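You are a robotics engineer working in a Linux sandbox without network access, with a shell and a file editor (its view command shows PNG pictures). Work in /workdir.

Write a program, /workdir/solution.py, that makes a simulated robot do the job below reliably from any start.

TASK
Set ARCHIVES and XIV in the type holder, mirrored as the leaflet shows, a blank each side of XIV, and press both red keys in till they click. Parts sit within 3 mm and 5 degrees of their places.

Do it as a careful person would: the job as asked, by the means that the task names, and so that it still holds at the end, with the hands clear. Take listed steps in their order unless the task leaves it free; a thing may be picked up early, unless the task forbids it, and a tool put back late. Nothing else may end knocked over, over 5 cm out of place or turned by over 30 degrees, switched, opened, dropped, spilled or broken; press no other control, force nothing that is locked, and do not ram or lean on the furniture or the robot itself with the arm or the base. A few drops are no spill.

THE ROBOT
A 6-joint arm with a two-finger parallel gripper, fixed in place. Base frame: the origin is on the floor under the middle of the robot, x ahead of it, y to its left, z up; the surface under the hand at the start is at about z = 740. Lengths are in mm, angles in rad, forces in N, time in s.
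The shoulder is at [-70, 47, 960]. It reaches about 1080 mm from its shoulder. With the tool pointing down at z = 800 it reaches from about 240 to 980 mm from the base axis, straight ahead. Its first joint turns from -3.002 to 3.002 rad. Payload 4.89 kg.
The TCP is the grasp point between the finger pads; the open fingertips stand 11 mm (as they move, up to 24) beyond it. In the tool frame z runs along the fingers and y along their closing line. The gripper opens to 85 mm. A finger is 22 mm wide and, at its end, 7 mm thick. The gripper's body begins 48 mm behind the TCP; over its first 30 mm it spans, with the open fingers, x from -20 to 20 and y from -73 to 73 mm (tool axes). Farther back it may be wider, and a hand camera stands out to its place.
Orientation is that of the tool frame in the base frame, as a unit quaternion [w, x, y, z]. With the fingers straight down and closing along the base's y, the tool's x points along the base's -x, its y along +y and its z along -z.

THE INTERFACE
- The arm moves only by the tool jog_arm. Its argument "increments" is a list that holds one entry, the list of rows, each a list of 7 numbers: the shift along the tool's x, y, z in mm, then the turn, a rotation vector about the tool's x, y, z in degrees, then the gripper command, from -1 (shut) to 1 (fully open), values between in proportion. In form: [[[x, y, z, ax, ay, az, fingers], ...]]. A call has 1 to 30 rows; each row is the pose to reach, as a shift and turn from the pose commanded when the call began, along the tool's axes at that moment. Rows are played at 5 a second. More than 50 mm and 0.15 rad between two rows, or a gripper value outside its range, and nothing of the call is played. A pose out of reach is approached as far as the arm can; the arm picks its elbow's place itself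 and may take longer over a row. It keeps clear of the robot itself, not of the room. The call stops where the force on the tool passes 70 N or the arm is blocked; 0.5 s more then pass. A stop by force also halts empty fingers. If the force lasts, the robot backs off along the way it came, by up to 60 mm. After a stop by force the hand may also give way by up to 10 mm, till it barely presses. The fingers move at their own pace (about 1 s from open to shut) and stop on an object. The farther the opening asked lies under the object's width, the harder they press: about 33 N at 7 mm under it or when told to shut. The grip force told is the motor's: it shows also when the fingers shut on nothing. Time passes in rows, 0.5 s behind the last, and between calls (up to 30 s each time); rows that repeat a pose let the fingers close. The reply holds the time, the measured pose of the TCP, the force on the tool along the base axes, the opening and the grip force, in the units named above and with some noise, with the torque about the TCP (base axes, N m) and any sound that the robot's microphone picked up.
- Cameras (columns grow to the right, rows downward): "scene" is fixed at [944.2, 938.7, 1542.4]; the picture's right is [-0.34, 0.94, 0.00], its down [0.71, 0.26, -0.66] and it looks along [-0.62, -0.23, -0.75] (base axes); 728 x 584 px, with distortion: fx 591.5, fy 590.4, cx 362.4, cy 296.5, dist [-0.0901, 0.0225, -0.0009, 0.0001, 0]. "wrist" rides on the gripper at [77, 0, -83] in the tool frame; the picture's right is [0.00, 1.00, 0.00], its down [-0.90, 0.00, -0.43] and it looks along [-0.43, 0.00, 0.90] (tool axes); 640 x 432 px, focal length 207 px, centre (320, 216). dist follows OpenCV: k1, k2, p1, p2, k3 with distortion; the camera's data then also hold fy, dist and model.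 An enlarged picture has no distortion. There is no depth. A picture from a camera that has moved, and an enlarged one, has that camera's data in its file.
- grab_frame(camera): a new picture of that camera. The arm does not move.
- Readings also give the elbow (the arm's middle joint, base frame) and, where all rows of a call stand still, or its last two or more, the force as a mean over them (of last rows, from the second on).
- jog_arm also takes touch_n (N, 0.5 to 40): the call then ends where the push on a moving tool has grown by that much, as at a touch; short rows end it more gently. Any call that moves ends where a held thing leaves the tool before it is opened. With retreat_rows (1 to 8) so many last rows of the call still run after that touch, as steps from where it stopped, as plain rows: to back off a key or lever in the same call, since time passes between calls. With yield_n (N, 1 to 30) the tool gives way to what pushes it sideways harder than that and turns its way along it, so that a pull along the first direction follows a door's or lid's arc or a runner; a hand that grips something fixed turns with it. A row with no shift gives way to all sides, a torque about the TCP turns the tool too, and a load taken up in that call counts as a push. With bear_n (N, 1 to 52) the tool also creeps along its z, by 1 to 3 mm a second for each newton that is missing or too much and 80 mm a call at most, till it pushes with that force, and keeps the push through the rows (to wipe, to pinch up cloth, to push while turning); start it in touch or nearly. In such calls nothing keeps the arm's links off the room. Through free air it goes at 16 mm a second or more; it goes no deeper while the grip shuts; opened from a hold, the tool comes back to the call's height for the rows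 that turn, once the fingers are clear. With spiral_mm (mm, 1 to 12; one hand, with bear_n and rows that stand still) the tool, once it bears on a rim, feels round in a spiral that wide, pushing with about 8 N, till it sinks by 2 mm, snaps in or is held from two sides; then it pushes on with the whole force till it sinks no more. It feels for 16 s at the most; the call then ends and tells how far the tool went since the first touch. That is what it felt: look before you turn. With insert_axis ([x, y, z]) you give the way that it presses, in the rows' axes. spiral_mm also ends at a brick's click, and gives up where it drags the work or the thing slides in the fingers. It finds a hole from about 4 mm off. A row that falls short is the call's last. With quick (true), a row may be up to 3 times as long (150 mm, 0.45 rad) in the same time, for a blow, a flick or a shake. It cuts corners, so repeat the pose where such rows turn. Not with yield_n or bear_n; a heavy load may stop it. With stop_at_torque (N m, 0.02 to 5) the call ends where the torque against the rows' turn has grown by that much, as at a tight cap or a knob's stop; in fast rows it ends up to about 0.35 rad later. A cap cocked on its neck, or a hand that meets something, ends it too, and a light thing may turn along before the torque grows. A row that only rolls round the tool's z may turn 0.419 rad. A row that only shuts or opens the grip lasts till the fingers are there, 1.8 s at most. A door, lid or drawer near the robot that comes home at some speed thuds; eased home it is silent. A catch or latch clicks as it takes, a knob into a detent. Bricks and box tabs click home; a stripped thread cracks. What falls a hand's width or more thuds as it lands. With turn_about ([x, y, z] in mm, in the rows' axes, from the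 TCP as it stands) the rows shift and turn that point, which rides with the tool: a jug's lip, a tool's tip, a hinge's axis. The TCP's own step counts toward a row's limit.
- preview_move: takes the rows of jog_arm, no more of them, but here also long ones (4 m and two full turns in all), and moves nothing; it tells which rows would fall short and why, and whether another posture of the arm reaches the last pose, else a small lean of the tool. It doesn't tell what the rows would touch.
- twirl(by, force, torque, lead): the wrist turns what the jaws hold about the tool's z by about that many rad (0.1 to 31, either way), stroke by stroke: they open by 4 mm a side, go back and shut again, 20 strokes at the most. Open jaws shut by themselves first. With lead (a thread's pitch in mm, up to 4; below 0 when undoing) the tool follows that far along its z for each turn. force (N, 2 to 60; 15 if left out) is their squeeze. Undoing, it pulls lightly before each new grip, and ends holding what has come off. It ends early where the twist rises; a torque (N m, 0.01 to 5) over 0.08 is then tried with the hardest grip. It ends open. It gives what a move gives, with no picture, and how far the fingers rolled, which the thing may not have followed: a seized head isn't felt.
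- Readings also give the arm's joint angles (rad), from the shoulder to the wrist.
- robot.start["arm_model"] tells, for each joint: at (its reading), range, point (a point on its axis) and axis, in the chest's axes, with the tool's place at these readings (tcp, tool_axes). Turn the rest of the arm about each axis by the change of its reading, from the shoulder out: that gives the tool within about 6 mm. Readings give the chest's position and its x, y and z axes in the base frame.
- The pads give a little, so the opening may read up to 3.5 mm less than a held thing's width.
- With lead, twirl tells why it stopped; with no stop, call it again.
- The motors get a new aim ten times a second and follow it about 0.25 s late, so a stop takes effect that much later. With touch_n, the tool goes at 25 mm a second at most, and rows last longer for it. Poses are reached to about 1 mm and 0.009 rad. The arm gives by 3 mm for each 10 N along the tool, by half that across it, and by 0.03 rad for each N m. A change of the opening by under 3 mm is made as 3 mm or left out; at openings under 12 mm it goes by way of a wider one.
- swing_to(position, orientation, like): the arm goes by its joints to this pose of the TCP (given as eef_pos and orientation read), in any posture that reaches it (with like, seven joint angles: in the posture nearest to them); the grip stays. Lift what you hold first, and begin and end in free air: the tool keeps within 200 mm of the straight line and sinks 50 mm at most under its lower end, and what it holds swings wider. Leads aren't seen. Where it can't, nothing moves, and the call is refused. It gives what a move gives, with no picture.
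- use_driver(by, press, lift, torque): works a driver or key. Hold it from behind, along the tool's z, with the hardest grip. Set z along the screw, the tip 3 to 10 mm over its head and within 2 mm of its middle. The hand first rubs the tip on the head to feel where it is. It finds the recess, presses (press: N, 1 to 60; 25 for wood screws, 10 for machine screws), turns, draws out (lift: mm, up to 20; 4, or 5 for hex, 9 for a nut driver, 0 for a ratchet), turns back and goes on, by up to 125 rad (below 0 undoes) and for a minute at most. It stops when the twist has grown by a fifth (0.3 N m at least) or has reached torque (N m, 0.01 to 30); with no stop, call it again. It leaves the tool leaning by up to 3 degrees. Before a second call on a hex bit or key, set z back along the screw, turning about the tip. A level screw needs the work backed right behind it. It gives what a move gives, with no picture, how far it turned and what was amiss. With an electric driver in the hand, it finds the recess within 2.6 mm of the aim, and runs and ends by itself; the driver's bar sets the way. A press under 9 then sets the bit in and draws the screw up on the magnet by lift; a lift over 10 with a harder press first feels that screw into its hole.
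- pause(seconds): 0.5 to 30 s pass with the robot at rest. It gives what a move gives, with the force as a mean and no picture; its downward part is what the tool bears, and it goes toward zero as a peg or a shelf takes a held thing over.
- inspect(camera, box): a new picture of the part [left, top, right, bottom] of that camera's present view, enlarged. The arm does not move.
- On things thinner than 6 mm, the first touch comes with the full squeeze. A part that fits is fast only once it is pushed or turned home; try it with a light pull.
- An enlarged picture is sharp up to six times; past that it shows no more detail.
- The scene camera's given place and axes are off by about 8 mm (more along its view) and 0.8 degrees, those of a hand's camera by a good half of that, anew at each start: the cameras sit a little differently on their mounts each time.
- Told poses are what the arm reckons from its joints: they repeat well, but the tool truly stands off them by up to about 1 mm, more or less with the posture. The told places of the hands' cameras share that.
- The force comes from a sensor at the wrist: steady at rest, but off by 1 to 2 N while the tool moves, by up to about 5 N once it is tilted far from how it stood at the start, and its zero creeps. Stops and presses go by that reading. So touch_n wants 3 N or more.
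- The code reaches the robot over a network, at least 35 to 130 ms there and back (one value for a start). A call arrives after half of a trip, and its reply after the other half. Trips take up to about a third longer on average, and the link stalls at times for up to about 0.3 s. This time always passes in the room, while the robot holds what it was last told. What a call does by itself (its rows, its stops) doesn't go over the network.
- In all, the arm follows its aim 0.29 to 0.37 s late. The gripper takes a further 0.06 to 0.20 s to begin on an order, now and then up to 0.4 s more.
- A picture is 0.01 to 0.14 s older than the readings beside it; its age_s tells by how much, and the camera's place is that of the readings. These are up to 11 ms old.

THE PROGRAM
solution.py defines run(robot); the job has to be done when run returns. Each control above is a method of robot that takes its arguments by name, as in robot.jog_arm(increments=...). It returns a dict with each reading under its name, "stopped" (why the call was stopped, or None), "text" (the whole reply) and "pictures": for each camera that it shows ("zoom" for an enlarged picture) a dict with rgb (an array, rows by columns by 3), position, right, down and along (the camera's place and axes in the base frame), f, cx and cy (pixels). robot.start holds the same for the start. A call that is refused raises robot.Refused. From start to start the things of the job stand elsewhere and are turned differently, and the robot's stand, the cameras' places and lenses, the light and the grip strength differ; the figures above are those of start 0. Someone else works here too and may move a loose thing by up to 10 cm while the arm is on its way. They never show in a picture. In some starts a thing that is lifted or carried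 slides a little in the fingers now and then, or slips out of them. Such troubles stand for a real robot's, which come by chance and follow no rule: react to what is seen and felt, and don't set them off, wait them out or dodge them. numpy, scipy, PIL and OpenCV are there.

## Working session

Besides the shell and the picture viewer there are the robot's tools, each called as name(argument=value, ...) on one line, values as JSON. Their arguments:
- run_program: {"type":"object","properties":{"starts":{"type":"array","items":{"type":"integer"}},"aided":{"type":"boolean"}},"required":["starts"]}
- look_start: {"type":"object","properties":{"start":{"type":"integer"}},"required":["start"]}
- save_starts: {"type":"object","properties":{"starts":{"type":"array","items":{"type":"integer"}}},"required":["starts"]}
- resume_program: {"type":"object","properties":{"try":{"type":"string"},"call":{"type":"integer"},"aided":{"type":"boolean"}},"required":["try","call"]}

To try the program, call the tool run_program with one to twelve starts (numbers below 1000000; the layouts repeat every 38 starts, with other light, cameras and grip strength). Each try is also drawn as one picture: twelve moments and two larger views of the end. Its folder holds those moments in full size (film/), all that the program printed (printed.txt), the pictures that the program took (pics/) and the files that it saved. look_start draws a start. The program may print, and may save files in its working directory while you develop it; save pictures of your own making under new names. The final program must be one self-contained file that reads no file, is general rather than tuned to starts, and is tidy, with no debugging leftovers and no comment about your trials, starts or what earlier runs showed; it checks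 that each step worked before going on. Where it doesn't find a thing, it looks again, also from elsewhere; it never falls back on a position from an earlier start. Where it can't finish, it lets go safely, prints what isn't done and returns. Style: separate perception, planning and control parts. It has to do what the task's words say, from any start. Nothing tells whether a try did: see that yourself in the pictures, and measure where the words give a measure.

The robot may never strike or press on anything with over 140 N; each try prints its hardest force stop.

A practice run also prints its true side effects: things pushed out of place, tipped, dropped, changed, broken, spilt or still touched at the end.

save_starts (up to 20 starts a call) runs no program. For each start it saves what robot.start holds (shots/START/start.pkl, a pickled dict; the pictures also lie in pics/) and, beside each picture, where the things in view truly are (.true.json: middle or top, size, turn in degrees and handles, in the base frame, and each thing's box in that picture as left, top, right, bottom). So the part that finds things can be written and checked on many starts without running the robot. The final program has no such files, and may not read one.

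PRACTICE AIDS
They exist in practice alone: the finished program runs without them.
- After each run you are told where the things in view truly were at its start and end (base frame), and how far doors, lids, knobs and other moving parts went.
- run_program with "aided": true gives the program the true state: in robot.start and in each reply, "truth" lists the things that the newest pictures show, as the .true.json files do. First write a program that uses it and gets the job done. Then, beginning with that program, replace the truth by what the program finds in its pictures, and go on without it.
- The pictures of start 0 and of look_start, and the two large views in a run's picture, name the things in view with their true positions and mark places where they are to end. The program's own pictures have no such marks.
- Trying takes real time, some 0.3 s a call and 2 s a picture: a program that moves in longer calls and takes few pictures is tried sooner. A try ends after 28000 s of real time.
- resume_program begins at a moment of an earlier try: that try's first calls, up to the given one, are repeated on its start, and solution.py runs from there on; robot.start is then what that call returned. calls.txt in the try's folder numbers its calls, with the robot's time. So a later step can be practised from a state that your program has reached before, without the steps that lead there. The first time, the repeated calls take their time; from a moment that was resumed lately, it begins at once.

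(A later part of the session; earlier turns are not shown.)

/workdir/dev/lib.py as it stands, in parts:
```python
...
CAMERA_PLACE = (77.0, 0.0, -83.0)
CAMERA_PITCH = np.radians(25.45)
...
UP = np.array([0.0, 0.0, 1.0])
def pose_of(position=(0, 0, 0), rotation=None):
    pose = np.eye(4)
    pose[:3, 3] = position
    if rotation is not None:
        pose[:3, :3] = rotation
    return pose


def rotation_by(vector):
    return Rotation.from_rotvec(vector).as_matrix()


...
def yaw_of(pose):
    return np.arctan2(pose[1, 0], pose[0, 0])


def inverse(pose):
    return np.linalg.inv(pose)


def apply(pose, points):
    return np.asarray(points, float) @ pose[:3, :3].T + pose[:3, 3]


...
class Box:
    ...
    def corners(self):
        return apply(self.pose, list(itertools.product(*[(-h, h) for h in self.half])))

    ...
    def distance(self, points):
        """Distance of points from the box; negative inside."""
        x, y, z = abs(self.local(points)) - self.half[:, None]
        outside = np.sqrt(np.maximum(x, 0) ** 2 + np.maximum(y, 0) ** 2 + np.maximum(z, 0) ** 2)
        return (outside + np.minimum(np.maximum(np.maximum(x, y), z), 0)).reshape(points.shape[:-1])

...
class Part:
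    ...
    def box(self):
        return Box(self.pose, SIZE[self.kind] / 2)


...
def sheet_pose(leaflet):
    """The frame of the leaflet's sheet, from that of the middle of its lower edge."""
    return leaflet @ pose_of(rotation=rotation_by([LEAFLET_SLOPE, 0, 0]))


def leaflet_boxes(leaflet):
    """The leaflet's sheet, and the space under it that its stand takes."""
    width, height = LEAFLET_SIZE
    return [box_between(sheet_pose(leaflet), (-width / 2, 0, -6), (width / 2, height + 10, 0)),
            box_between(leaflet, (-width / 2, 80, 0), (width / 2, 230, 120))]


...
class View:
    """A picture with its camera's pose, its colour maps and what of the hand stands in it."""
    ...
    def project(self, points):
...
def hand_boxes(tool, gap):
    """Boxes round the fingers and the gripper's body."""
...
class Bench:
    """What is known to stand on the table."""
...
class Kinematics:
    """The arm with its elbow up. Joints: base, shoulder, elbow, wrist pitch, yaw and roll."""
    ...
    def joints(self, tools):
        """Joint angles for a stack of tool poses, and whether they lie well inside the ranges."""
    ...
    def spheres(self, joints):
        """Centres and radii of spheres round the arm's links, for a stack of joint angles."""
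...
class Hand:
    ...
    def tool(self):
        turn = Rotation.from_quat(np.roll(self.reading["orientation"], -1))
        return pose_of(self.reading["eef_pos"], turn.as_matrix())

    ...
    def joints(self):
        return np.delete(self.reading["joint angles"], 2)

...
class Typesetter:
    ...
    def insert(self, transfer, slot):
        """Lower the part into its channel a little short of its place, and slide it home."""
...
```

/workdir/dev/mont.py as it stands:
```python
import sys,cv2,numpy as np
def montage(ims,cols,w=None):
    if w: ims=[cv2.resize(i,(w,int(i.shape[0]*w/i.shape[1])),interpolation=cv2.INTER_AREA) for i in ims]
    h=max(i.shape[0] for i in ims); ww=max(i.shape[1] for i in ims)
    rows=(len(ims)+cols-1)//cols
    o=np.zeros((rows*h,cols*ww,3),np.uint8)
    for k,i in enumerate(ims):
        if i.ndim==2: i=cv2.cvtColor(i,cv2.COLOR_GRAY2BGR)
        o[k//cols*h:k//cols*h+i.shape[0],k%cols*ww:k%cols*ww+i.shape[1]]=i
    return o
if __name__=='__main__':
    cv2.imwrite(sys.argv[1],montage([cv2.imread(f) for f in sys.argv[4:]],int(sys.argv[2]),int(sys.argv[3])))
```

View /workdir/runs/012_start1/film.png

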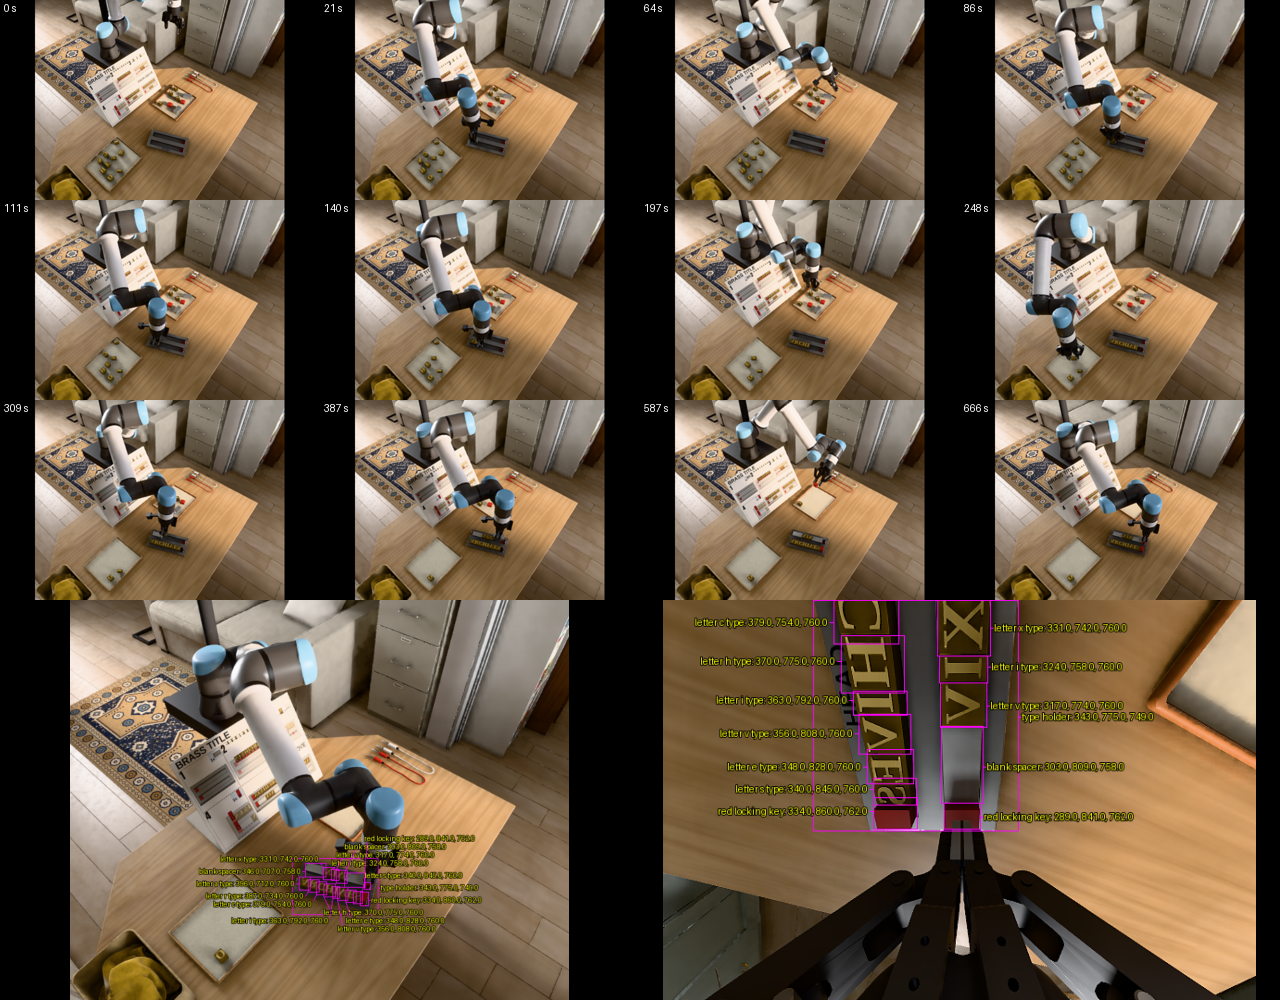

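```bash
cd /workdir && sed -i 's/ joints allow a turn about the tool.s z of: \[[^]]*\]//' runs/012_start1/printed.txt; grep -v '^      #' runs/012_start1/printed.txt | grep -v 'err(tool)' | cut -c1-200 | head -150; grep -n 'heard' runs/012_start1/printed.txt
```

```text
find_bench()
   find_bench -> mount d=[-0.81  1.74  3.5 ] r=[-0.2 -0.4  0.2] holder [344.  774.8 757.9] -67.4 leaflet [255.4 483.  740. ] trays ([605.3 623.6 740. ],[ 85.  624.5 740. ]) clutter 2
scan([605.3 623.6 740. ])
   scan -> H O E C A R S I I missing ['V', 'V', 'key', 'key', 'blank', 'blank', 'X']
scan([ 85.  624.5 740. ])
examine([132.6 627.3 760. ], (key))
   identify -> (key@[131.  625.9 752.5] yaw -70.3 up [-1.  0.  0.] sh 0.89 ev 57,35.12)
examine([ 65.5 673.4 760. ], (key))
   identify -> (key@[ 62.9 674.  752.5] yaw -72.5 up [-1.  0.  0.] sh 1.00 ev 58,36.18)
examine([  3.3 671.5 760. ], (blank))
   identify -> (blank@[  4.8 670.9 754.8] yaw 113.6 up [0. 0. 1.] sh 0.90 ev 75,61.39)
examine([135.6 684.3 760. ], (blank))
   identify -> (blank@[136.  684.8 754.8] yaw -0.3 up [0. 0. 1.] sh 0.93 ev 77,64.69)
   scan -> H O E C A R S I I X T V V key key blank blank missing []
set_part((0,0))
pick(T[A@[647.6 579.1 756.5] yaw -18.9 up [0. 0. 1.] sh 0.78 ev 63 w23.2 lean 0>0 to [396. 712. 759.] final True c1.5], (0,0))
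   find_again -> A d=[0.57 0.3  0.  ] r=[ 0.   0.  -0.1] sh 1.00
insert(T[A@[648.3 579.2 756.5] yaw -19.1 up [0. 0. 1.] sh 0.78 ev 63 w23.2 lean 0>0 to [396. 712. 759.] final True c1.5], (0,0))
   find_in_hand -> d=[0.3  0.24 0.11] r=[-0.3  0.1 -0.2] sh 0.95
   holder d=[ 0.32 -0.11  0.51] r=[ 0.   0.  -0.1]
   find_in_hand -> d=[ 0.02 -0.03 -0.12] r=[-0.3  0.1 -0.1] sh 0.91
   holder d=[ 0.05 -0.17 -0.13] r=[0. 0. 0.]
   holder d=[-0.32  0.29  0.07] r=[ 0.  0. -0.]
   find_again -> A d=[0.17 0.12 0.  ] r=[0.  0.  0.4] sh 0.99
set_part((0,1))
pick(T[R@[546.6 630.7 756.5] yaw -65.5 up [0. 0. 1.] sh 0.77 ev 60 w25.3 lean 0>0 to [387. 734. 760.] final True c1.7], (0,1))
   find_again -> R d=[0.15 0.54 0.  ] r=[0.  0.  0.2] sh 0.99
insert(T[R@[547.1 630.8 756.5] yaw -65.3 up [0. 0. 1.] sh 0.77 ev 60 w25.3 lean 0>0 to [387. 734. 760.] final True c1.7], (0,1))
   find_in_hand -> d=[-0.45  0.3  -0.22] r=[-0.   0.2 -0. ] sh 0.93
   holder d=[ 0.04  0.51 -0.41] r=[0.  0.  0.1]
   find_in_hand -> d=[ 0.15  0.02 -0.1 ] r=[-0.  -0.1 -0.1] sh 0.99
   holder d=[ 0.06  0.11 -0.13] r=[ 0.   0.  -0.1]
   holder d=[-0.08 -0.13  0.11] r=[ 0.  0. -0.]
   find_again -> R d=[0.17 0.03 0.  ] r=[0.  0.  0.2] sh 0.99
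set_part((0,2))
pick(T[C@[605.6 574.2 756.5] yaw 179.5 up [0. 0. 1.] sh 0.92 ev 66 w25.3 lean 0>0 to [379. 754. 759.] final True c1.9], (0,2))
   find_again -> C d=[-0.29  0.26  0.  ] r=[0.  0.  0.1] sh 1.00
insert(T[C@[605.8 574.  756.5] yaw 179.6 up [0. 0. 1.] sh 0.92 ev 66 w25.3 lean 0>0 to [379. 754. 759.] final True c1.9], (0,2))
   find_in_hand -> d=[-0.29  0.29 -0.12] r=[-0.1  0.1 -0.2] sh 0.91
   holder d=[-0.81  0.08 -0.03] r=[0. 0. 0.]
   find_in_hand -> d=[ 0.1  -0.02 -0.13] r=[ 0.  0. -0.] sh 0.91
   holder d=[ 0.02 -0.04  0.16] r=[ 0.  0. -0.]
   holder d=[-0.11 -0.15 -0.27] r=[0. 0. 0.]
   find_again -> C d=[0.82 0.36 0.  ] r=[0.  0.  0.1] sh 0.99
set_part((0,3))
pick(T[H@[671.  629.1 756.5] yaw -179.9 up [0. 0. 1.] sh 0.94 ev 96 w25.3 lean 0>0 to [370. 776. 759.] final True c1.5], (0,3))
   find_again -> H d=[-0.05  0.19  0.  ] r=[ 0.   0.  -0.5] sh 0.99
insert(T[H@[671.  628.9 756.5] yaw 179.7 up [0. 0. 1.] sh 0.94 ev 96 w25.3 lean 0>0 to [370. 776. 759.] final True c1.5], (0,3))
   find_in_hand -> d=[-0.22  0.34 -0.14] r=[-0.  -0.1 -0.1] sh 0.96
   holder d=[ 0.35 -0.14 -0.15] r=[0.  0.  0.1]
   find_in_hand -> d=[ 0.03 -0.   -0.02] r=[-0.1 -0.1 -0.1] sh 0.94
   holder d=[-0.48  0.26 -0.09] r=[ 0.   0.  -0.1]
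   holder d=[ 0.38 -0.32  0.13] r=[0. 0. 0.]
   find_again -> H d=[0.86 0.35 0.  ] r=[0.  0.  0.1] sh 0.99
set_part((0,4))
pick(T[I@[521.  567.4 756.5] yaw -125.8 up [0. 0. 1.] sh 0.73 ev 43 w25.3 lean 0>0 to [363. 793. 759.] final True c2.8], (0,4))
   find_again -> I d=[-0.72  0.99  0.  ] r=[0.  0.  0.4] sh 0.99
insert(T[I@[522.3 567.4 756.5] yaw -125.3 up [0. 0. 1.] sh 0.73 ev 43 w25.3 lean 0>0 to [363. 793. 759.] final True c2.8], (0,4))
   find_in_hand -> d=[-0.11  0.16 -0.04] r=[ 0.  0. -0.] sh 0.81
   holder d=[ 0.91 -0.43  0.31] r=[0.  0.  0.1]
   find_in_hand -> d=[-0.03  0.01 -0.04] r=[-0.  -0.1 -0.1] sh 0.90
   holder d=[-0.01 -0.04 -0.06] r=[0.  0.  0.1]
   holder d=[-0.09  0.24  0.14] r=[0. 0. 0.]
   find_again -> I d=[-0.31 -0.11  0.  ] r=[ 0.   0.  -0.3] sh 1.00
set_part((0,5))
pick(T[V@[ 58.5 574.9 756.5] yaw 180.0 up [0. 0. 1.] sh 0.91 ev 52 w25.3 lean 0>0 to [356. 808. 760.] final True c1.7], (0,5))
   find_again -> V d=[-0.1   0.36  0.  ] r=[ 0.   0.  -0.2] sh 1.00
insert(T[V@[ 58.6 574.6 756.5] yaw 179.8 up [0. 0. 1.] sh 0.91 ev 52 w25.3 lean 0>0 to [356. 808. 760.] final True c1.7], (0,5))
   find_in_hand -> d=[-0.35  0.3  -0.05] r=[-0.   0.4  0. ] sh 0.96
   holder d=[-0.38  0.21 -0.28] r=[ 0.   0.  -0.1]
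   find_in_hand -> d=[ 0.09  0.05 -0.01] r=[-0.  0. -0.] sh 0.99
   holder d=[-0.4   0.06  0.15] r=[ 0.   0.  -0.1]
   holder d=[ 0.44 -0.15 -0.12] r=[ 0.   0.  -0.1]
   find_again -> V d=[-0.38  0.03  0.  ] r=[ 0.   0.  -0.2] sh 0.94
set_part((0,6))
pick(T[E@[634.9 623.2 756.5] yaw -1.5 up [0. 0. 1.] sh 0.91 ev 70 w25.3 lean 0>0 to [348. 829. 759.] final True c2.0], (0,6))
   find_again -> E d=[-0.25  0.32  0.  ] r=[0.  0.  0.6] sh 0.97
insert(T[E@[634.7 623.5 756.5] yaw -1.0 up [0. 0. 1.] sh 0.91 ev 70 w25.3 lean 0>0 to [348. 829. 759.] final True c2.0], (0,6))
   find_in_hand -> d=[-0.14  0.29 -0.3 ] r=[ 0.   0.1 -0. ] sh 0.94
   holder d=[ 0.    0.   -0.03] r=[0.  0.  0.2]
   find_in_hand -> d=[0.06 0.01 0.08] r=[ 0.   0.4 -0. ] sh 0.97
   holder d=[0.05 0.2  0.02] r=[ 0.  0. -0.]
   holder d=[-0.04 -0.14 -0.14] r=[ 0.   0.  -0.1]
   find_again -> E d=[0.74 0.1  0.  ] r=[ 0.   0.  -0.3] sh 1.00
set_part((0,7))
pick(T[S@[591.7 621.5 756.5] yaw -138.8 up [0. 0. 1.] sh 0.95 ev 53 w25.3 lean -10>-10 to [341. 845. 759.] final True c2.9], (0,7))
   find_again -> S d=[-0.23  0.66  0.  ] r=[0. 0. 0.] sh 0.93
insert(T[S@[592.3 621.2 756.5] yaw -138.7 up [0. 0. 1.] sh 0.95 ev 53 w25.3 lean -10>-10 to [341. 845. 759.] final True c2.9], (0,7))
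   find_in_hand -> d=[-0.27  0.29 -0.23] r=[ 0.  -0.2  0.1] sh 0.88
   holder d=[ 0.37 -0.11 -0.31] r=[0.  0.  0.1]
   find_in_hand -> d=[-0.04  0.02 -0.13] r=[ 0.  -0.2 -0. ] sh 0.85
   holder d=[-0.1   0.    0.31] r=[0.  0.  0.1]
   holder d=[-0.13 -0.17 -0.21] r=[ 0.   0.  -0.1]
   find_again -> S d=[0.11 0.09 0.  ] r=[ 0.   0.  -0.7] sh 0.93
set_part((1,0))
pick(T[blank@[  4.8 670.9 754.8] yaw 113.6 up [0. 0. 1.] sh 0.90 ev 75 w25.3 lean 0>0 to [346. 707. 757.] final True c1.7], (1,0))
   find_again -> blank d=[0.02 0.14 0.  ] r=[ 0.   0.  -0.1] sh 1.00
insert(T[blank@[  4.7 670.9 754.8] yaw 113.5 up [0. 0. 1.] sh 0.90 ev 75 w25.3 lean 0>0 to [346. 707. 757.] final True c1.7], (1,0))
   find_in_hand -> d=[-0.15  0.32 -0.44] r=[-0.   0.4 -0.1] sh 0.84
   holder d=[0.37 0.49 0.42] r=[ 0.   0.  -0.1]
   find_in_hand -> d=[-0.07  0.03 -0.15] r=[-0.   0.  -0.1] sh 0.86
   holder d=[ 0.15  0.26 -0.23] r=[ 0.   0.  -0.1]
   holder d=[-0.51 -0.11 -0.37] r=[0. 0. 0.]
   find_again -> blank d=[0.47 0.   0.  ] r=[0. 0. 0.] sh 0.93
set_part((1,1))
pick(T[X@[  4.2 575.  756.5] yaw 179.8 up [0. 0. 1.] sh 0.91 ev 73 w25.3 lean 0>0 to [332. 742. 759.] final True c1.7], (1,1))
   find_again -> X d=[-0.77  0.14  0.  ] r=[0. 0. 0.] sh 0.99
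insert(T[X@[  5.  574.9 756.5] yaw 179.8 up [0. 0. 1.] sh 0.91 ev 73 w25.3 lean 0>0 to [332. 742. 759.] final True c1.7], (1,1))
   find_in_hand -> d=[-0.17  0.31 -0.38] r=[-0.   0.2 -0.1] sh 0.95
   holder d=[-1.19 -0.13  0.48] r=[0.  0.  0.1]
   find_in_hand -> d=[-0.02 -0.03 -0.13] r=[ 0.  -0.1 -0. ] sh 0.94
   holder d=[ 0.29 -0.17 -0.07] r=[ 0.  0. -0.]
   holder d=[-0.21  0.08 -0.25] r=[ 0.  0. -0.]
   find_again -> X d=[ 0.76 -0.28  0.  ] r=[0.  0.  0.1] sh 0.99
set_part((1,2))
pick(T[I@[618.9 693.7 756.5] yaw 38.3 up [0. 0. 1.] sh 0.86 ev 47 w25.3 lean 0>0 to [324. 760. 759.] final True c2.8], (1,2))
   find_again -> I d=[-0.05 -0.64  0.  ] r=[0.  0.  0.3] sh 0.94
insert(T[I@[619.2 693.1 756.5] yaw 38.6 up [0. 0. 1.] sh 0.86 ev 47 w25.3 lean 0>0 to [324. 760. 759.] final True c2.8], (1,2))
   find_in_hand -> d=[ 0.14 -0.18  0.03] r=[-0.1  0.3 -0.1] sh 0.81
   holder d=[-0.32 -0.49  0.59] r=[0.  0.  0.1]
   find_in_hand -> d=[-0.04 -0.02 -0.06] r=[-0.   0.3 -0.1] sh 0.89
   holder d=[ 1.96 -0.15  0.11] r=[ 0.  0. -0.]
   holder d=[-0.62  0.06 -0.14] r=[0.  0.  0.1]
   find_again -> I d=[ 0.98 -0.45  0.  ] r=[ 0.   0.  -0.1] sh 0.99
set_part((1,3))
pick(T[V@[ 64.8 633.  756.5] yaw 55.6 up [0. 0. 1.] sh 0.96 ev 49 w25.3 lean 0>0 to [317. 775. 760.] final True c1.5], (1,3))
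   find_again -> V d=[-0.13  0.26  0.  ] r=[ 0.   0.  -0.1] sh 1.00
insert(T[V@[ 64.5 633.  756.5] yaw 55.5 up [0. 0. 1.] sh 0.96 ev 49 w25.3 lean 0>0 to [317. 775. 760.] final True c1.5], (1,3))
   find_in_hand -> d=[-0.43  0.29 -0.31] r=[-0.   0.3 -0. ] sh 0.97
   holder d=[-0.13  0.48 -0.38] r=[ 0.   0.  -0.3]
   find_in_hand -> d=[-0.08  0.01 -0.21] r=[-0.   0.1  0. ] sh 0.94
   holder d=[-0.25  0.08  0.05] r=[0.  0.  0.1]
   holder d=[ 0.03  0.   -0.19] r=[ 0.  0. -0.]
   find_again -> V d=[ 0.67 -0.26  0.  ] r=[0.  0.  0.1] sh 1.00
set_part((1,4))
pick(T[blank@[136.  684.8 754.8] yaw -0.3 up [0. 0. 1.] sh 0.93 ev 77 w25.3 lean 0>0 to [303. 810. 757.] final True c1.7], (1,4))
   find_again -> blank d=[-0.1  0.2  0. ] r=[0.  0.  0.2] sh 0.99
insert(T[blank@[135.9 685.  754.8] yaw -0.1 up [0. 0. 1.] sh 0.93 ev 77 w25.3 lean 0>0 to [303. 810. 757.] final True c1.7], (1,4))
   find_in_hand -> d=[-0.11  0.31 -0.78] r=[-0.1  0.  -0.1] sh 0.99
   holder d=[-0.   -0.15  0.08] r=[ 0.   0.  -0.1]
   find_in_hand -> d=[-0.06  0.02 -0.16] r=[ 0.   0.2 -0. ] sh 0.91
   holder d=[0.64 0.2  0.14] r=[0.  0.  0.1]
   holder d=[-0.14 -0.13 -0.08] r=[0. 0. 0.]
   find_again -> blank d=[0.43 0.17 0.  ] r=[ 0.  0. -0.] sh 1.00
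set_part((0,8))
pick(T[key@[131.  625.9 752.5] yaw -70.3 up [-1.  0.  0.] sh 0.89 ev 57 w25.0 lean 0>0 to [269. 580. 748.] final False c17.5], (0,8))
   find_again -> key d=[ 0.   -0.05 -0.28] r=[ 0.3  0.  -0. ] sh 1.00
put_down(T[key@[130.9 626.1 752.5] yaw -70.7 up [-1.  0.  0.] sh 0.89 ev 57 w25.0 lean 0>0 to [269. 580. 748.] final False c17.5])
   find_in_hand -> d=[-0.02  0.12  0.06] r=[-0.  -0.1 -0. ] sh 0.82
pick(T[key@[269.3 580.  747.5] yaw 0.0 up [-1.  0.  0.] sh 0.89 ev 57 w25.0 lean -35>55 to [449. 565. 754.] final False c11.6], (0,8))
693:      #355 t=625 rows=6  pos=[334.3, 862.6, 800.3] F=[-0.4, -3.2, 13.2] gap=0.0  | the upper arm leant on something, up to 6 N | heard: snap
719:      #368 t=650 rows=6  pos=[289.3, 843.1, 800.3] F=[-1.7, -4.0, 14.9] gap=0.0  | heard: snap
```

```bash
cd /workdir && grep -v '^      #' runs/012_start1/printed.txt | grep -v 'err(tool)' | cut -c1-200 | tail -n +151; grep -n 'leant\|touch.* something\|blocked' runs/012_start1/printed.txt | cut -c1-220; sed -n 636,712p runs/012_start1/printed.txt | cut -c1-190; ls runs/012_start1 runs/012_start1/film; tail -30 runs/012_start1/calls.txt | head -12
```

```text
   find_again -> key d=[ 0.    0.   -0.27] r=[-0.1  0.   0. ] sh 1.00
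put_down(T[key@[269.  580.  747.5] yaw 0.1 up [-1.  0.  0.] sh 0.89 ev 57 w25.0 lean -35>55 to [449. 565. 754.] final False c11.6])
   find_in_hand -> d=[-0.33 -0.06 -0.01] r=[-0.  -0.   0.1] sh 0.81
pick(T[key@[449.  565.1 754. ] yaw 180.0 up [0. 0. 1.] sh 0.89 ev 57 w25.0 lean 10>10 to [335. 860. 762.] final True c2.6], (0,8))
   find_again -> key d=[0.02 0.6  0.  ] r=[0.  0.  0.1] sh 1.00
insert(T[key@[449.  564.5 754. ] yaw -179.9 up [0. 0. 1.] sh 0.89 ev 57 w25.0 lean 10>10 to [335. 860. 762.] final True c2.6], (0,8))
   find_in_hand -> d=[-0.35  0.1   0.21] r=[ 0.1 -0.5 -0. ] sh 0.80
   holder d=[ 0.26 -0.55  0.56] r=[0.  0.  0.1]
   find_in_hand -> d=[-0.   -0.03 -0.03] r=[ 0.1 -0.1 -0.1] sh 0.79
   holder d=[-0.02 -0.21 -0.08] r=[ 0.   0.  -0.2]
   holder d=[ 0.13  0.34 -0.18] r=[0.  0.  0.1]
   find_again -> key d=[-0.39  0.21  0.  ] r=[0. 0. 0.] sh 0.65
set_part((1,5))
pick(T[key@[ 62.9 674.  752.5] yaw -72.5 up [-1.  0.  0.] sh 1.00 ev 58 w25.0 lean 0>0 to [ 14. 579. 752.] final False c16.7], (1,5))
   find_again -> key d=[ 0.    0.06 -0.13] r=[-0.1  0.   0. ] sh 1.00
!! pick: the fingers did not get the part
scan([ 63.1 674.4 775.8])
   find_again -> key None
examine([  7.2 614.3 760. ], (key))
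   identify -> (key@[  5.6 612.3 752.5] yaw -71.6 up [-1.  0.  0.] sh 0.94 ev 66,44.66)
   scan -> O T key missing []
pick(T[key@[  5.6 612.3 752.5] yaw -71.6 up [-1.  0.  0.] sh 0.94 ev 66 w25.0 lean 0>0 to [ 14. 579. 752.] final False c16.7], (1,5))
   find_again -> key d=[ 0.    0.07 -0.14] r=[ 0.  0. -0.] sh 1.00
put_down(T[key@[  5.6 612.5 752.5] yaw -71.7 up [-1.  0.  0.] sh 0.94 ev 66 w25.0 lean 0>0 to [ 14. 579. 752.] final False c16.7])
   find_in_hand -> d=[-0.08  0.25 -0.04] r=[ 0.1  0.2 -0.1] sh 0.86
pick(T[key@[ 14.  579.3 752.5] yaw 30.0 up [-1.  0.  0.] sh 0.94 ev 66 w25.0 lean -35>55 to [ 14. 579. 759.] final False c10.9], (1,5))
   find_again -> key d=[ 0.    0.29 -1.33] r=[ 0.2  0.  -0. ] sh 1.00
put_down(T[key@[ 12.7 578.8 752.5] yaw 29.8 up [-1.  0.  0.] sh 0.94 ev 66 w25.0 lean -35>55 to [ 14. 579. 759.] final False c10.9])
   find_in_hand -> d=[-0.04  0.2   0.11] r=[ 0.  -0.  -0.1] sh 0.89
pick(T[key@[ 13.2 579.  759. ] yaw 0.0 up [0. 0. 1.] sh 0.94 ev 66 w25.0 lean 0>0 to [290. 840. 762.] final True c1.8], (1,5))
   find_again -> key d=[-0.55  0.26  0.  ] r=[ 0.   0.  -0.5] sh 1.00
insert(T[key@[ 12.6 579.3 759. ] yaw -0.5 up [0. 0. 1.] sh 0.94 ev 66 w25.0 lean 0>0 to [290. 840. 762.] final True c1.8], (1,5))
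   find_in_hand -> d=[-0.2   0.22  0.11] r=[-0.   0.8 -0.1] sh 0.93
   holder d=[ 0.01  0.41 -0.21] r=[ 0.   0.  -0.1]
   find_in_hand -> d=[0.16 0.03 0.14] r=[ 0.  -0.1  0. ] sh 0.90
   holder d=[-0.34 -0.01 -0.03] r=[0. 0. 0.]
   holder d=[ 0.35 -0.12 -0.21] r=[0.  0.  0.1]
   find_again -> key d=[-1.06  0.13  0.  ] r=[ 0.   0.  -0.3] sh 0.92
press_key((0,8))
press_key((1,5))
CPU 101 calls 376 pics 100
687:      #352 t=619 rows=12 {'touch_n': 4} pos=[334.3, 862.9, 802.0] F=[0.3, -0.7, 0.4] gap=0.0 stopped in row 12: the force on the tool changed by as much as was asked; the commanded pose now lies on the row's line, as
689:      #353 t=621 rows=6  pos=[334.2, 863.0, 801.7] F=[-0.2, -0.8, 4.6] gap=0.0  | the upper arm leant on something, up to 8 N
691:      #354 t=623 rows=6  pos=[334.5, 863.0, 801.5] F=[0.0, -1.0, 10.2] gap=0.0  | the upper arm leant on something, up to 6 N
693:      #355 t=625 rows=6  pos=[334.3, 862.6, 800.3] F=[-0.4, -3.2, 13.2] gap=0.0  | the upper arm leant on something, up to 6 N | heard: snap
695:      #356 t=627 rows=6  pos=[334.3, 862.6, 800.3] F=[-0.8, -3.8, 18.5] gap=0.0  | the upper arm leant on something, up to 6 N
697:      #357 t=629 rows=6  pos=[334.3, 862.7, 800.2] F=[-1.2, -5.0, 23.5] gap=0.0  | the upper arm leant on something, up to 5 N
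699:      #358 t=631 rows=6  pos=[334.3, 862.6, 800.2] F=[-0.3, -3.9, 29.1] gap=0.0  | the upper arm leant on something, up to 5 N
709:      #363 t=640 rows=3  pos=[334.5, 861.9, 813.7] F=[0.0, -0.5, 0.0] gap=0.0  | the upper arm leant on something, up to 5 N
712:      #364 t=642 rows=6  pos=[289.4, 842.6, 828.9] F=[0.5, -0.3, -0.4] gap=0.0  | the upper arm leant on something, up to 8 N
      #326 t=578 rows=1  pos=[38.7, 593.3, 797.8] F=[-2.1, -1.0, 1.5] gap=31.6 
         err(tool) d=[-0.11  0.39  0.47] r=[-0.3 -0.   0. ]
      #327 t=580 rows=7 {'touch_n': 4} pos=[23.9, 585.5, 773.3] F=[-1.7, -0.3, 1.8] gap=31.6 
         err(tool) d=[ 0.25 -0.2   0.13] r=[ 0.2 -0.1  0.1]
      #328 t=581 rows=1  pos=[23.8, 585.5, 773.4] F=[-2.0, -0.2, 2.1] gap=24.8 
      #329 t=583 rows=3  pos=[23.7, 585.2, 815.9] F=[-1.8, -1.0, 1.6] gap=24.8 
         err(tool) d=[-0.48  0.21 -0.27] r=[-0.  0. -0.]
put_down(T[key@[ 12.7 578.8 752.5] yaw 29.8 up [-1.  0.  0.] sh 0.94 ev 66 w25.0 lean -35>55 to [ 14. 579. 759.] final False c10.9])
      #330 t=587 rows=17  pos=[-7.0, 579.6, 814.0] F=[2.0, 0.6, -2.7] gap=24.8 
      #331 pic 95
   find_in_hand -> d=[-0.04  0.2   0.11] r=[ 0.  -0.  -0.1] sh 0.89
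      #332 t=588 rows=1  pos=[-6.3, 579.2, 796.5] F=[2.0, 1.2, -2.8] gap=24.8 
         err(tool) d=[ 0.03 -0.2   0.65] r=[-0.1  0.3 -0.2]
      #333 t=590 rows=8 {'touch_n': 4} pos=[-7.7, 578.8, 771.3] F=[2.0, 1.5, -3.0] gap=24.8 
         err(tool) d=[-0.52  0.2  -0.67] r=[ 0.2 -0.1  0.1]
      #334 t=591 rows=1  pos=[-7.7, 578.9, 771.3] F=[1.9, 1.1, -2.8] gap=31.6 
      #335 t=593 rows=4  pos=[-41.7, 578.4, 795.2] F=[2.4, 0.9, -2.6] gap=31.6 
         err(tool) d=[0.02 0.61 0.44] r=[-0.1  0.  -0.1]
pick(T[key@[ 13.2 579.  759. ] yaw 0.0 up [0. 0. 1.] sh 0.94 ev 66 w25.0 lean 0>0 to [290. 840. 762.] final True c1.8], (1,5))
      #336 t=596 rows=10  pos=[8.9, 579.8, 823.1] F=[-0.5, -0.1, 0.1] gap=31.6 
      #337 pic 96
   find_again -> key d=[-0.55  0.26  0.  ] r=[ 0.   0.  -0.5] sh 1.00
      #338 t=597 rows=1  pos=[8.1, 579.2, 810.5] F=[-0.1, 0.1, -0.3] gap=31.6 
         err(tool) d=[-0.    0.13  0.2 ] r=[ 0.3 -0.   0.2]
      #339 t=599 rows=7 {'touch_n': 4} pos=[8.1, 579.3, 780.3] F=[-0.2, 0.2, 0.3] gap=31.6 
         err(tool) d=[-0.    0.03  0.4 ] r=[0.  0.3 0.2]
      #340 t=600 rows=1  pos=[8.1, 579.4, 780.4] F=[-0.2, 0.5, 0.5] gap=24.8 
      #341 t=602 rows=3  pos=[8.3, 579.3, 822.4] F=[-0.8, -0.2, -0.5] gap=24.8 
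         err(tool) d=[0.2 0.1 0. ] r=[-0.1 -0.5 -0. ]
insert(T[key@[ 12.6 579.3 759. ] yaw -0.5 up [0. 0. 1.] sh 0.94 ev 66 w25.0 lean 0>0 to [290. 840. 762.] final True c1.8], (1,5))
      #342 t=605 rows=12  pos=[287.6, 844.6, 826.5] F=[0.0, -0.5, -0.7] gap=24.8 
      #343 pic 97
   find_in_hand -> d=[-0.2   0.22  0.11] r=[-0.   0.8 -0.1] sh 0.93
   holder d=[ 0.01  0.41 -0.21] r=[ 0.   0.  -0.1]
      #344 t=607 rows=8 {'touch_n': 5} pos=[288.2, 845.7, 799.3] F=[0.2, 0.4, -0.3] gap=24.8 
         err(tool) d=[-0.93  0.03 -0.35] r=[-0.  -0.1  0.1]
      #345 pic 98
   find_in_hand -> d=[0.16 0.03 0.14] r=[ 0.  -0.1  0. ] sh 0.90
   holder d=[-0.34 -0.01 -0.03] r=[0. 0. 0.]
      #346 t=609 rows=4  pos=[288.9, 844.7, 794.4] F=[0.3, 0.2, 0.2] gap=24.8 
         err(tool) d=[ 0.72 -0.28  0.4 ] r=[ 0.  -0.   0.1]
      #347 t=611 rows=5 {'touch_n': 6} pos=[288.3, 845.4, 784.9] F=[0.1, -1.0, 4.4] gap=24.8 
         err(tool) d=[-0.13  0.   -2.11] r=[-0.2  0.1 -0.1]
      #348 t=612 rows=1  pos=[288.3, 845.4, 784.9] F=[0.1, 0.0, 0.6] gap=31.6 
      #349 t=614 rows=4  pos=[287.8, 846.2, 824.8] F=[0.1, 0.1, 0.3] gap=31.6 
         err(tool) d=[-0.4   0.37  2.09] r=[0. 0. 0.]
      #350 pic 99
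   holder d=[ 0.35 -0.12 -0.21] r=[0.  0.  0.1]
   find_again -> key d=[-1.06  0.13  0.  ] r=[ 0.   0.  -0.3] sh 0.92
press_key((0,8))
      #351 t=616 rows=6  pos=[334.0, 862.5, 829.9] F=[0.1, 0.3, -0.5] gap=0.0 
      #352 t=619 rows=12 {'touch_n': 4} pos=[334.3, 862.9, 802.0] F=[0.3, -0.7, 0.4] gap=0.0 stopped in row 12: the force on the tool changed by as much as was asked; the commanded pose now 
         err(tool) d=[-0.67 -0.41 -5.3 ] r=[ 0.1  0.2 -0.1]
      #353 t=621 rows=6  pos=[334.2, 863.0, 801.7] F=[-0.2, -0.8, 4.6] gap=0.0  | the upper arm leant on something, up to 8 N
         err(tool) d=[-0.12  0.05 -2.7 ] r=[ 0.1 -0.1  0. ]
      #354 t=623 rows=6  pos=[334.5, 863.0, 801.5] F=[0.0, -1.0, 10.2] gap=0.0  | the upper arm leant on something, up to 6 N
         err(tool) d=[ 0.12 -0.29 -2.8 ] r=[ 0.1 -0.1 -0.1]
      #355 t=625 rows=6  pos=[334.3, 862.6, 800.3] F=[-0.4, -3.2, 13.2] gap=0.0  | the upper arm leant on something, up to 6 N | heard: snap
         err(tool) d=[ 0.29  0.33 -1.8 ] r=[-0.1  0.1 -0. ]
      #356 t=627 rows=6  pos=[334.3, 862.6, 800.3] F=[-0.8, -3.8, 18.5] gap=0.0  | the upper arm leant on something, up to 6 N
         err(tool) d=[ 0.01 -0.01 -3.  ] r=[ 0.1 -0.1  0. ]
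      #357 t=629 rows=6  pos=[334.3, 862.7, 800.2] F=[-1.2, -5.0, 23.5] gap=0.0  | the upper arm leant on something, up to 5 N
         err(tool) d=[-0.09 -0.05 -2.9 ] r=[0. 0. 0.]
      #358 t=631 rows=6  pos=[334.3, 862.6, 800.2] F=[-0.3, -3.9, 29.1] gap=0.0  | the upper arm leant on something, up to 5 N
         err(tool) d=[ 0.1   0.02 -3.  ] r=[ 0.2 -0.1  0.1]
      #359 t=633 rows=6  pos=[334.2, 862.6, 800.2] F=[-0.6, -4.9, 34.0] gap=0.0 
         err(tool) d=[-0.04  0.07 -3.  ] r=[ 0.1  0.1 -0. ]
      #360 t=634 rows=6  pos=[334.2, 862.6, 800.2] F=[-1.2, -5.9, 39.2] gap=0.0 
         err(tool) d=[ 0.   -0.03 -3.  ] r=[0. 0. 0.]
      #361 t=636 rows=6  pos=[334.2, 862.6, 800.2] F=[-2.2, -7.2, 44.2] gap=0.0 
         err(tool) d=[ 0.   -0.03 -3.  ] r=[ 0.1 -0.1  0. ]
      #362 t=638 rows=6  pos=[334.2, 862.6, 800.2] F=[-2.6, -8.5, 49.1] gap=0.0 
         err(tool) d=[-0.   -0.03 -3.  ] r=[-0.  0. -0.]
      #363 t=640 rows=3  pos=[334.5, 861.9, 813.7] F=[0.0, -0.5, 0.0] gap=0.0  | the upper arm leant on something, up to 5 N
         err(tool) d=[ 0.33 -0.21 28.  ] r=[-0.7 -0.1  0.4]
press_key((1,5))
      #364 t=642 rows=6  pos=[289.4, 842.6, 828.9] F=[0.5, -0.3, -0.4] gap=0.0  | the upper arm leant on something, up to 8 N
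runs/012_start1:
calls.txt
film
film.png
log.pkl
pics
printed.txt
solution.py

runs/012_start1/film:
00_0s.png
01_21s.png
02_64s.png
03_86s.png
04_111s.png
05_140s.png
06_197s.png
07_248s.png
08_309s.png
09_387s.png
10_587s.png
11_666s.png
347 610.6 s jog_arm
348 612.2 s jog_arm
349 613.7 s jog_arm
350 613.8 s inspect
351 615.8 s jog_arm
352 618.9 s jog_arm
353 620.9 s jog_arm
354 622.8 s jog_arm
355 624.8 s jog_arm
356 626.7 s jog_arm
357 628.7 s jog_arm
358 630.6 s jog_arm
```

```bash
cd /workdir/dev && cat > util.py <<'EOF'
import sys,pickle,json,os,time; sys.path.insert(0,'/workdir/dev')
from lib import *
from mont import montage
np.set_printoptions(suppress=True,precision=2,linewidth=180)
TOLD=pose_of(CAMERA_PLACE, rotation_by([0, -CAMERA_PITCH, 0]) @ rotation_by(np.pi / 2 * UP))
def load(run): return pickle.load(open(f'/workdir/runs/{run}/log.pkl','rb'))
def wview(e,mount=TOLD):
    p=dict(e['pic'])
    if np.asarray(p['rgb']).ndim<3: p['rgb']=cv2.imdecode(p['rgb'],1)
    v=View(p); v.rgb=p['rgb']
    if e.get('cam')=='scene': return v
    v.tool=pose_of(e['read']['eef_pos'],(v.camera@inverse(TOLD))[:3,:3]); v.camera=v.tool@mount; v.hand=hand_boxes(v.tool,e['read']['finger_gap']); return v
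def bench_of(D):
    H,Lf,Tr,Hm=D['bench']; return Bench(H,Lf,Tr,[Box(*b) for b in Hm])
def truth(s): return json.load(open(f'/workdir/shots/{s%38}/pics/000_scene.true.json'))['things']
def draw(v,pts,col=(0,255,0),im=None,k=1):
    im=cv2.resize(np.ascontiguousarray(v.rgb[...,::-1]),None,fx=k,fy=k,interpolation=cv2.INTER_CUBIC) if im is None else im
    for p in (v.project(pts)+.5)*k-.5:
        if abs(p).max()<1e4: cv2.circle(im,tuple(np.round(p).astype(int).tolist()),0 if k==1 else 1,col,-1)
    return im
def wire(box,n=40):
    c=box.corners(); return np.concatenate([np.linspace(c[i],c[j],n) for i in range(8) for j in range(i) if bin(i^j).count('1')==1])
EOF
cat > t_c.py <<'EOF'
from util import *
D=load('012_start1'); b=bench_of(D); arm=Kinematics(D['base']); print(D['base'], b.leaflet[:3,3], np.degrees(yaw_of(b.leaflet)))
for pos in ([334.3,862.9,802.0],[334.5,861.9,813.7],[334.0, 862.5, 829.9]):
  for yaw in (0,np.pi):
    T=pose_of(pos,rotation_by((yaw_of(b.holder)+yaw)*UP)@rotation_by([np.pi,0,0])); q=arm.joints(T[None])[0]; c,r=arm.spheres(q)
    d=np.array([x.distance(c[0])-r for x in leaflet_boxes(b.leaflet)]); k=np.unravel_index(d.argmin(),d.shape)
    print(q[0],d.min().round(1),k,apply(inverse(sheet_pose(b.leaflet)),c[0,k[1]]), (d[0,:16]).round())
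V=[wview(e,D['mount']) for e in D['log'][:4]]
cv2.imwrite('m.png',montage([draw(v,wire(leaflet_boxes(b.leaflet)[0]),k=2) for v in V],2,900))
EOF
python3 t_c.py
```

```text
[ 60.    0.1 959.9] [255.4  483.04 740.  ] 177.62161844297896
[ 1.11  1.27  0.41  1.68  1.57 -0.85] -6.5 (np.int64(0), np.int64(4)) [183.39 353.22   5.01] [46. 26. 10. -2. -6. -3. 10. 26. 45. 65. 62. 54. 47. 41. 35. 30.]
[1.11 1.27 0.41 1.68 1.57 2.29] -6.5 (np.int64(0), np.int64(4)) [183.39 353.22   5.01] [46. 26. 10. -2. -6. -3. 10. 26. 45. 65. 62. 54. 47. 41. 35. 30.]
[ 1.11  1.26  0.41  1.66  1.57 -0.85] -2.8 (np.int64(0), np.int64(4)) [183.63 356.85   5.83] [47. 28. 12.  1. -3.  1. 13. 29. 47. 67. 64. 57. 50. 44. 39. 34.]
[1.11 1.26 0.41 1.66 1.57 2.29] -2.8 (np.int64(0), np.int64(4)) [183.63 356.85   5.83] [47. 28. 12.  1. -3.  1. 13. 29. 47. 67. 64. 57. 50. 44. 39. 34.]
[ 1.11  1.25  0.37  1.63  1.57 -0.85] -1.4 (np.int64(0), np.int64(4)) [184.06 358.25   6.13] [47. 29. 13.  3. -1.  3. 14. 30. 48. 68. 65. 58. 51. 45. 40. 35.]
[1.11 1.25 0.37 1.63 1.57 2.29] -1.4 (np.int64(0), np.int64(4)) [184.06 358.25   6.13] [47. 29. 13.  3. -1.  3. 14. 30. 48. 68. 65. 58. 51. 45. 40. 35.]
```

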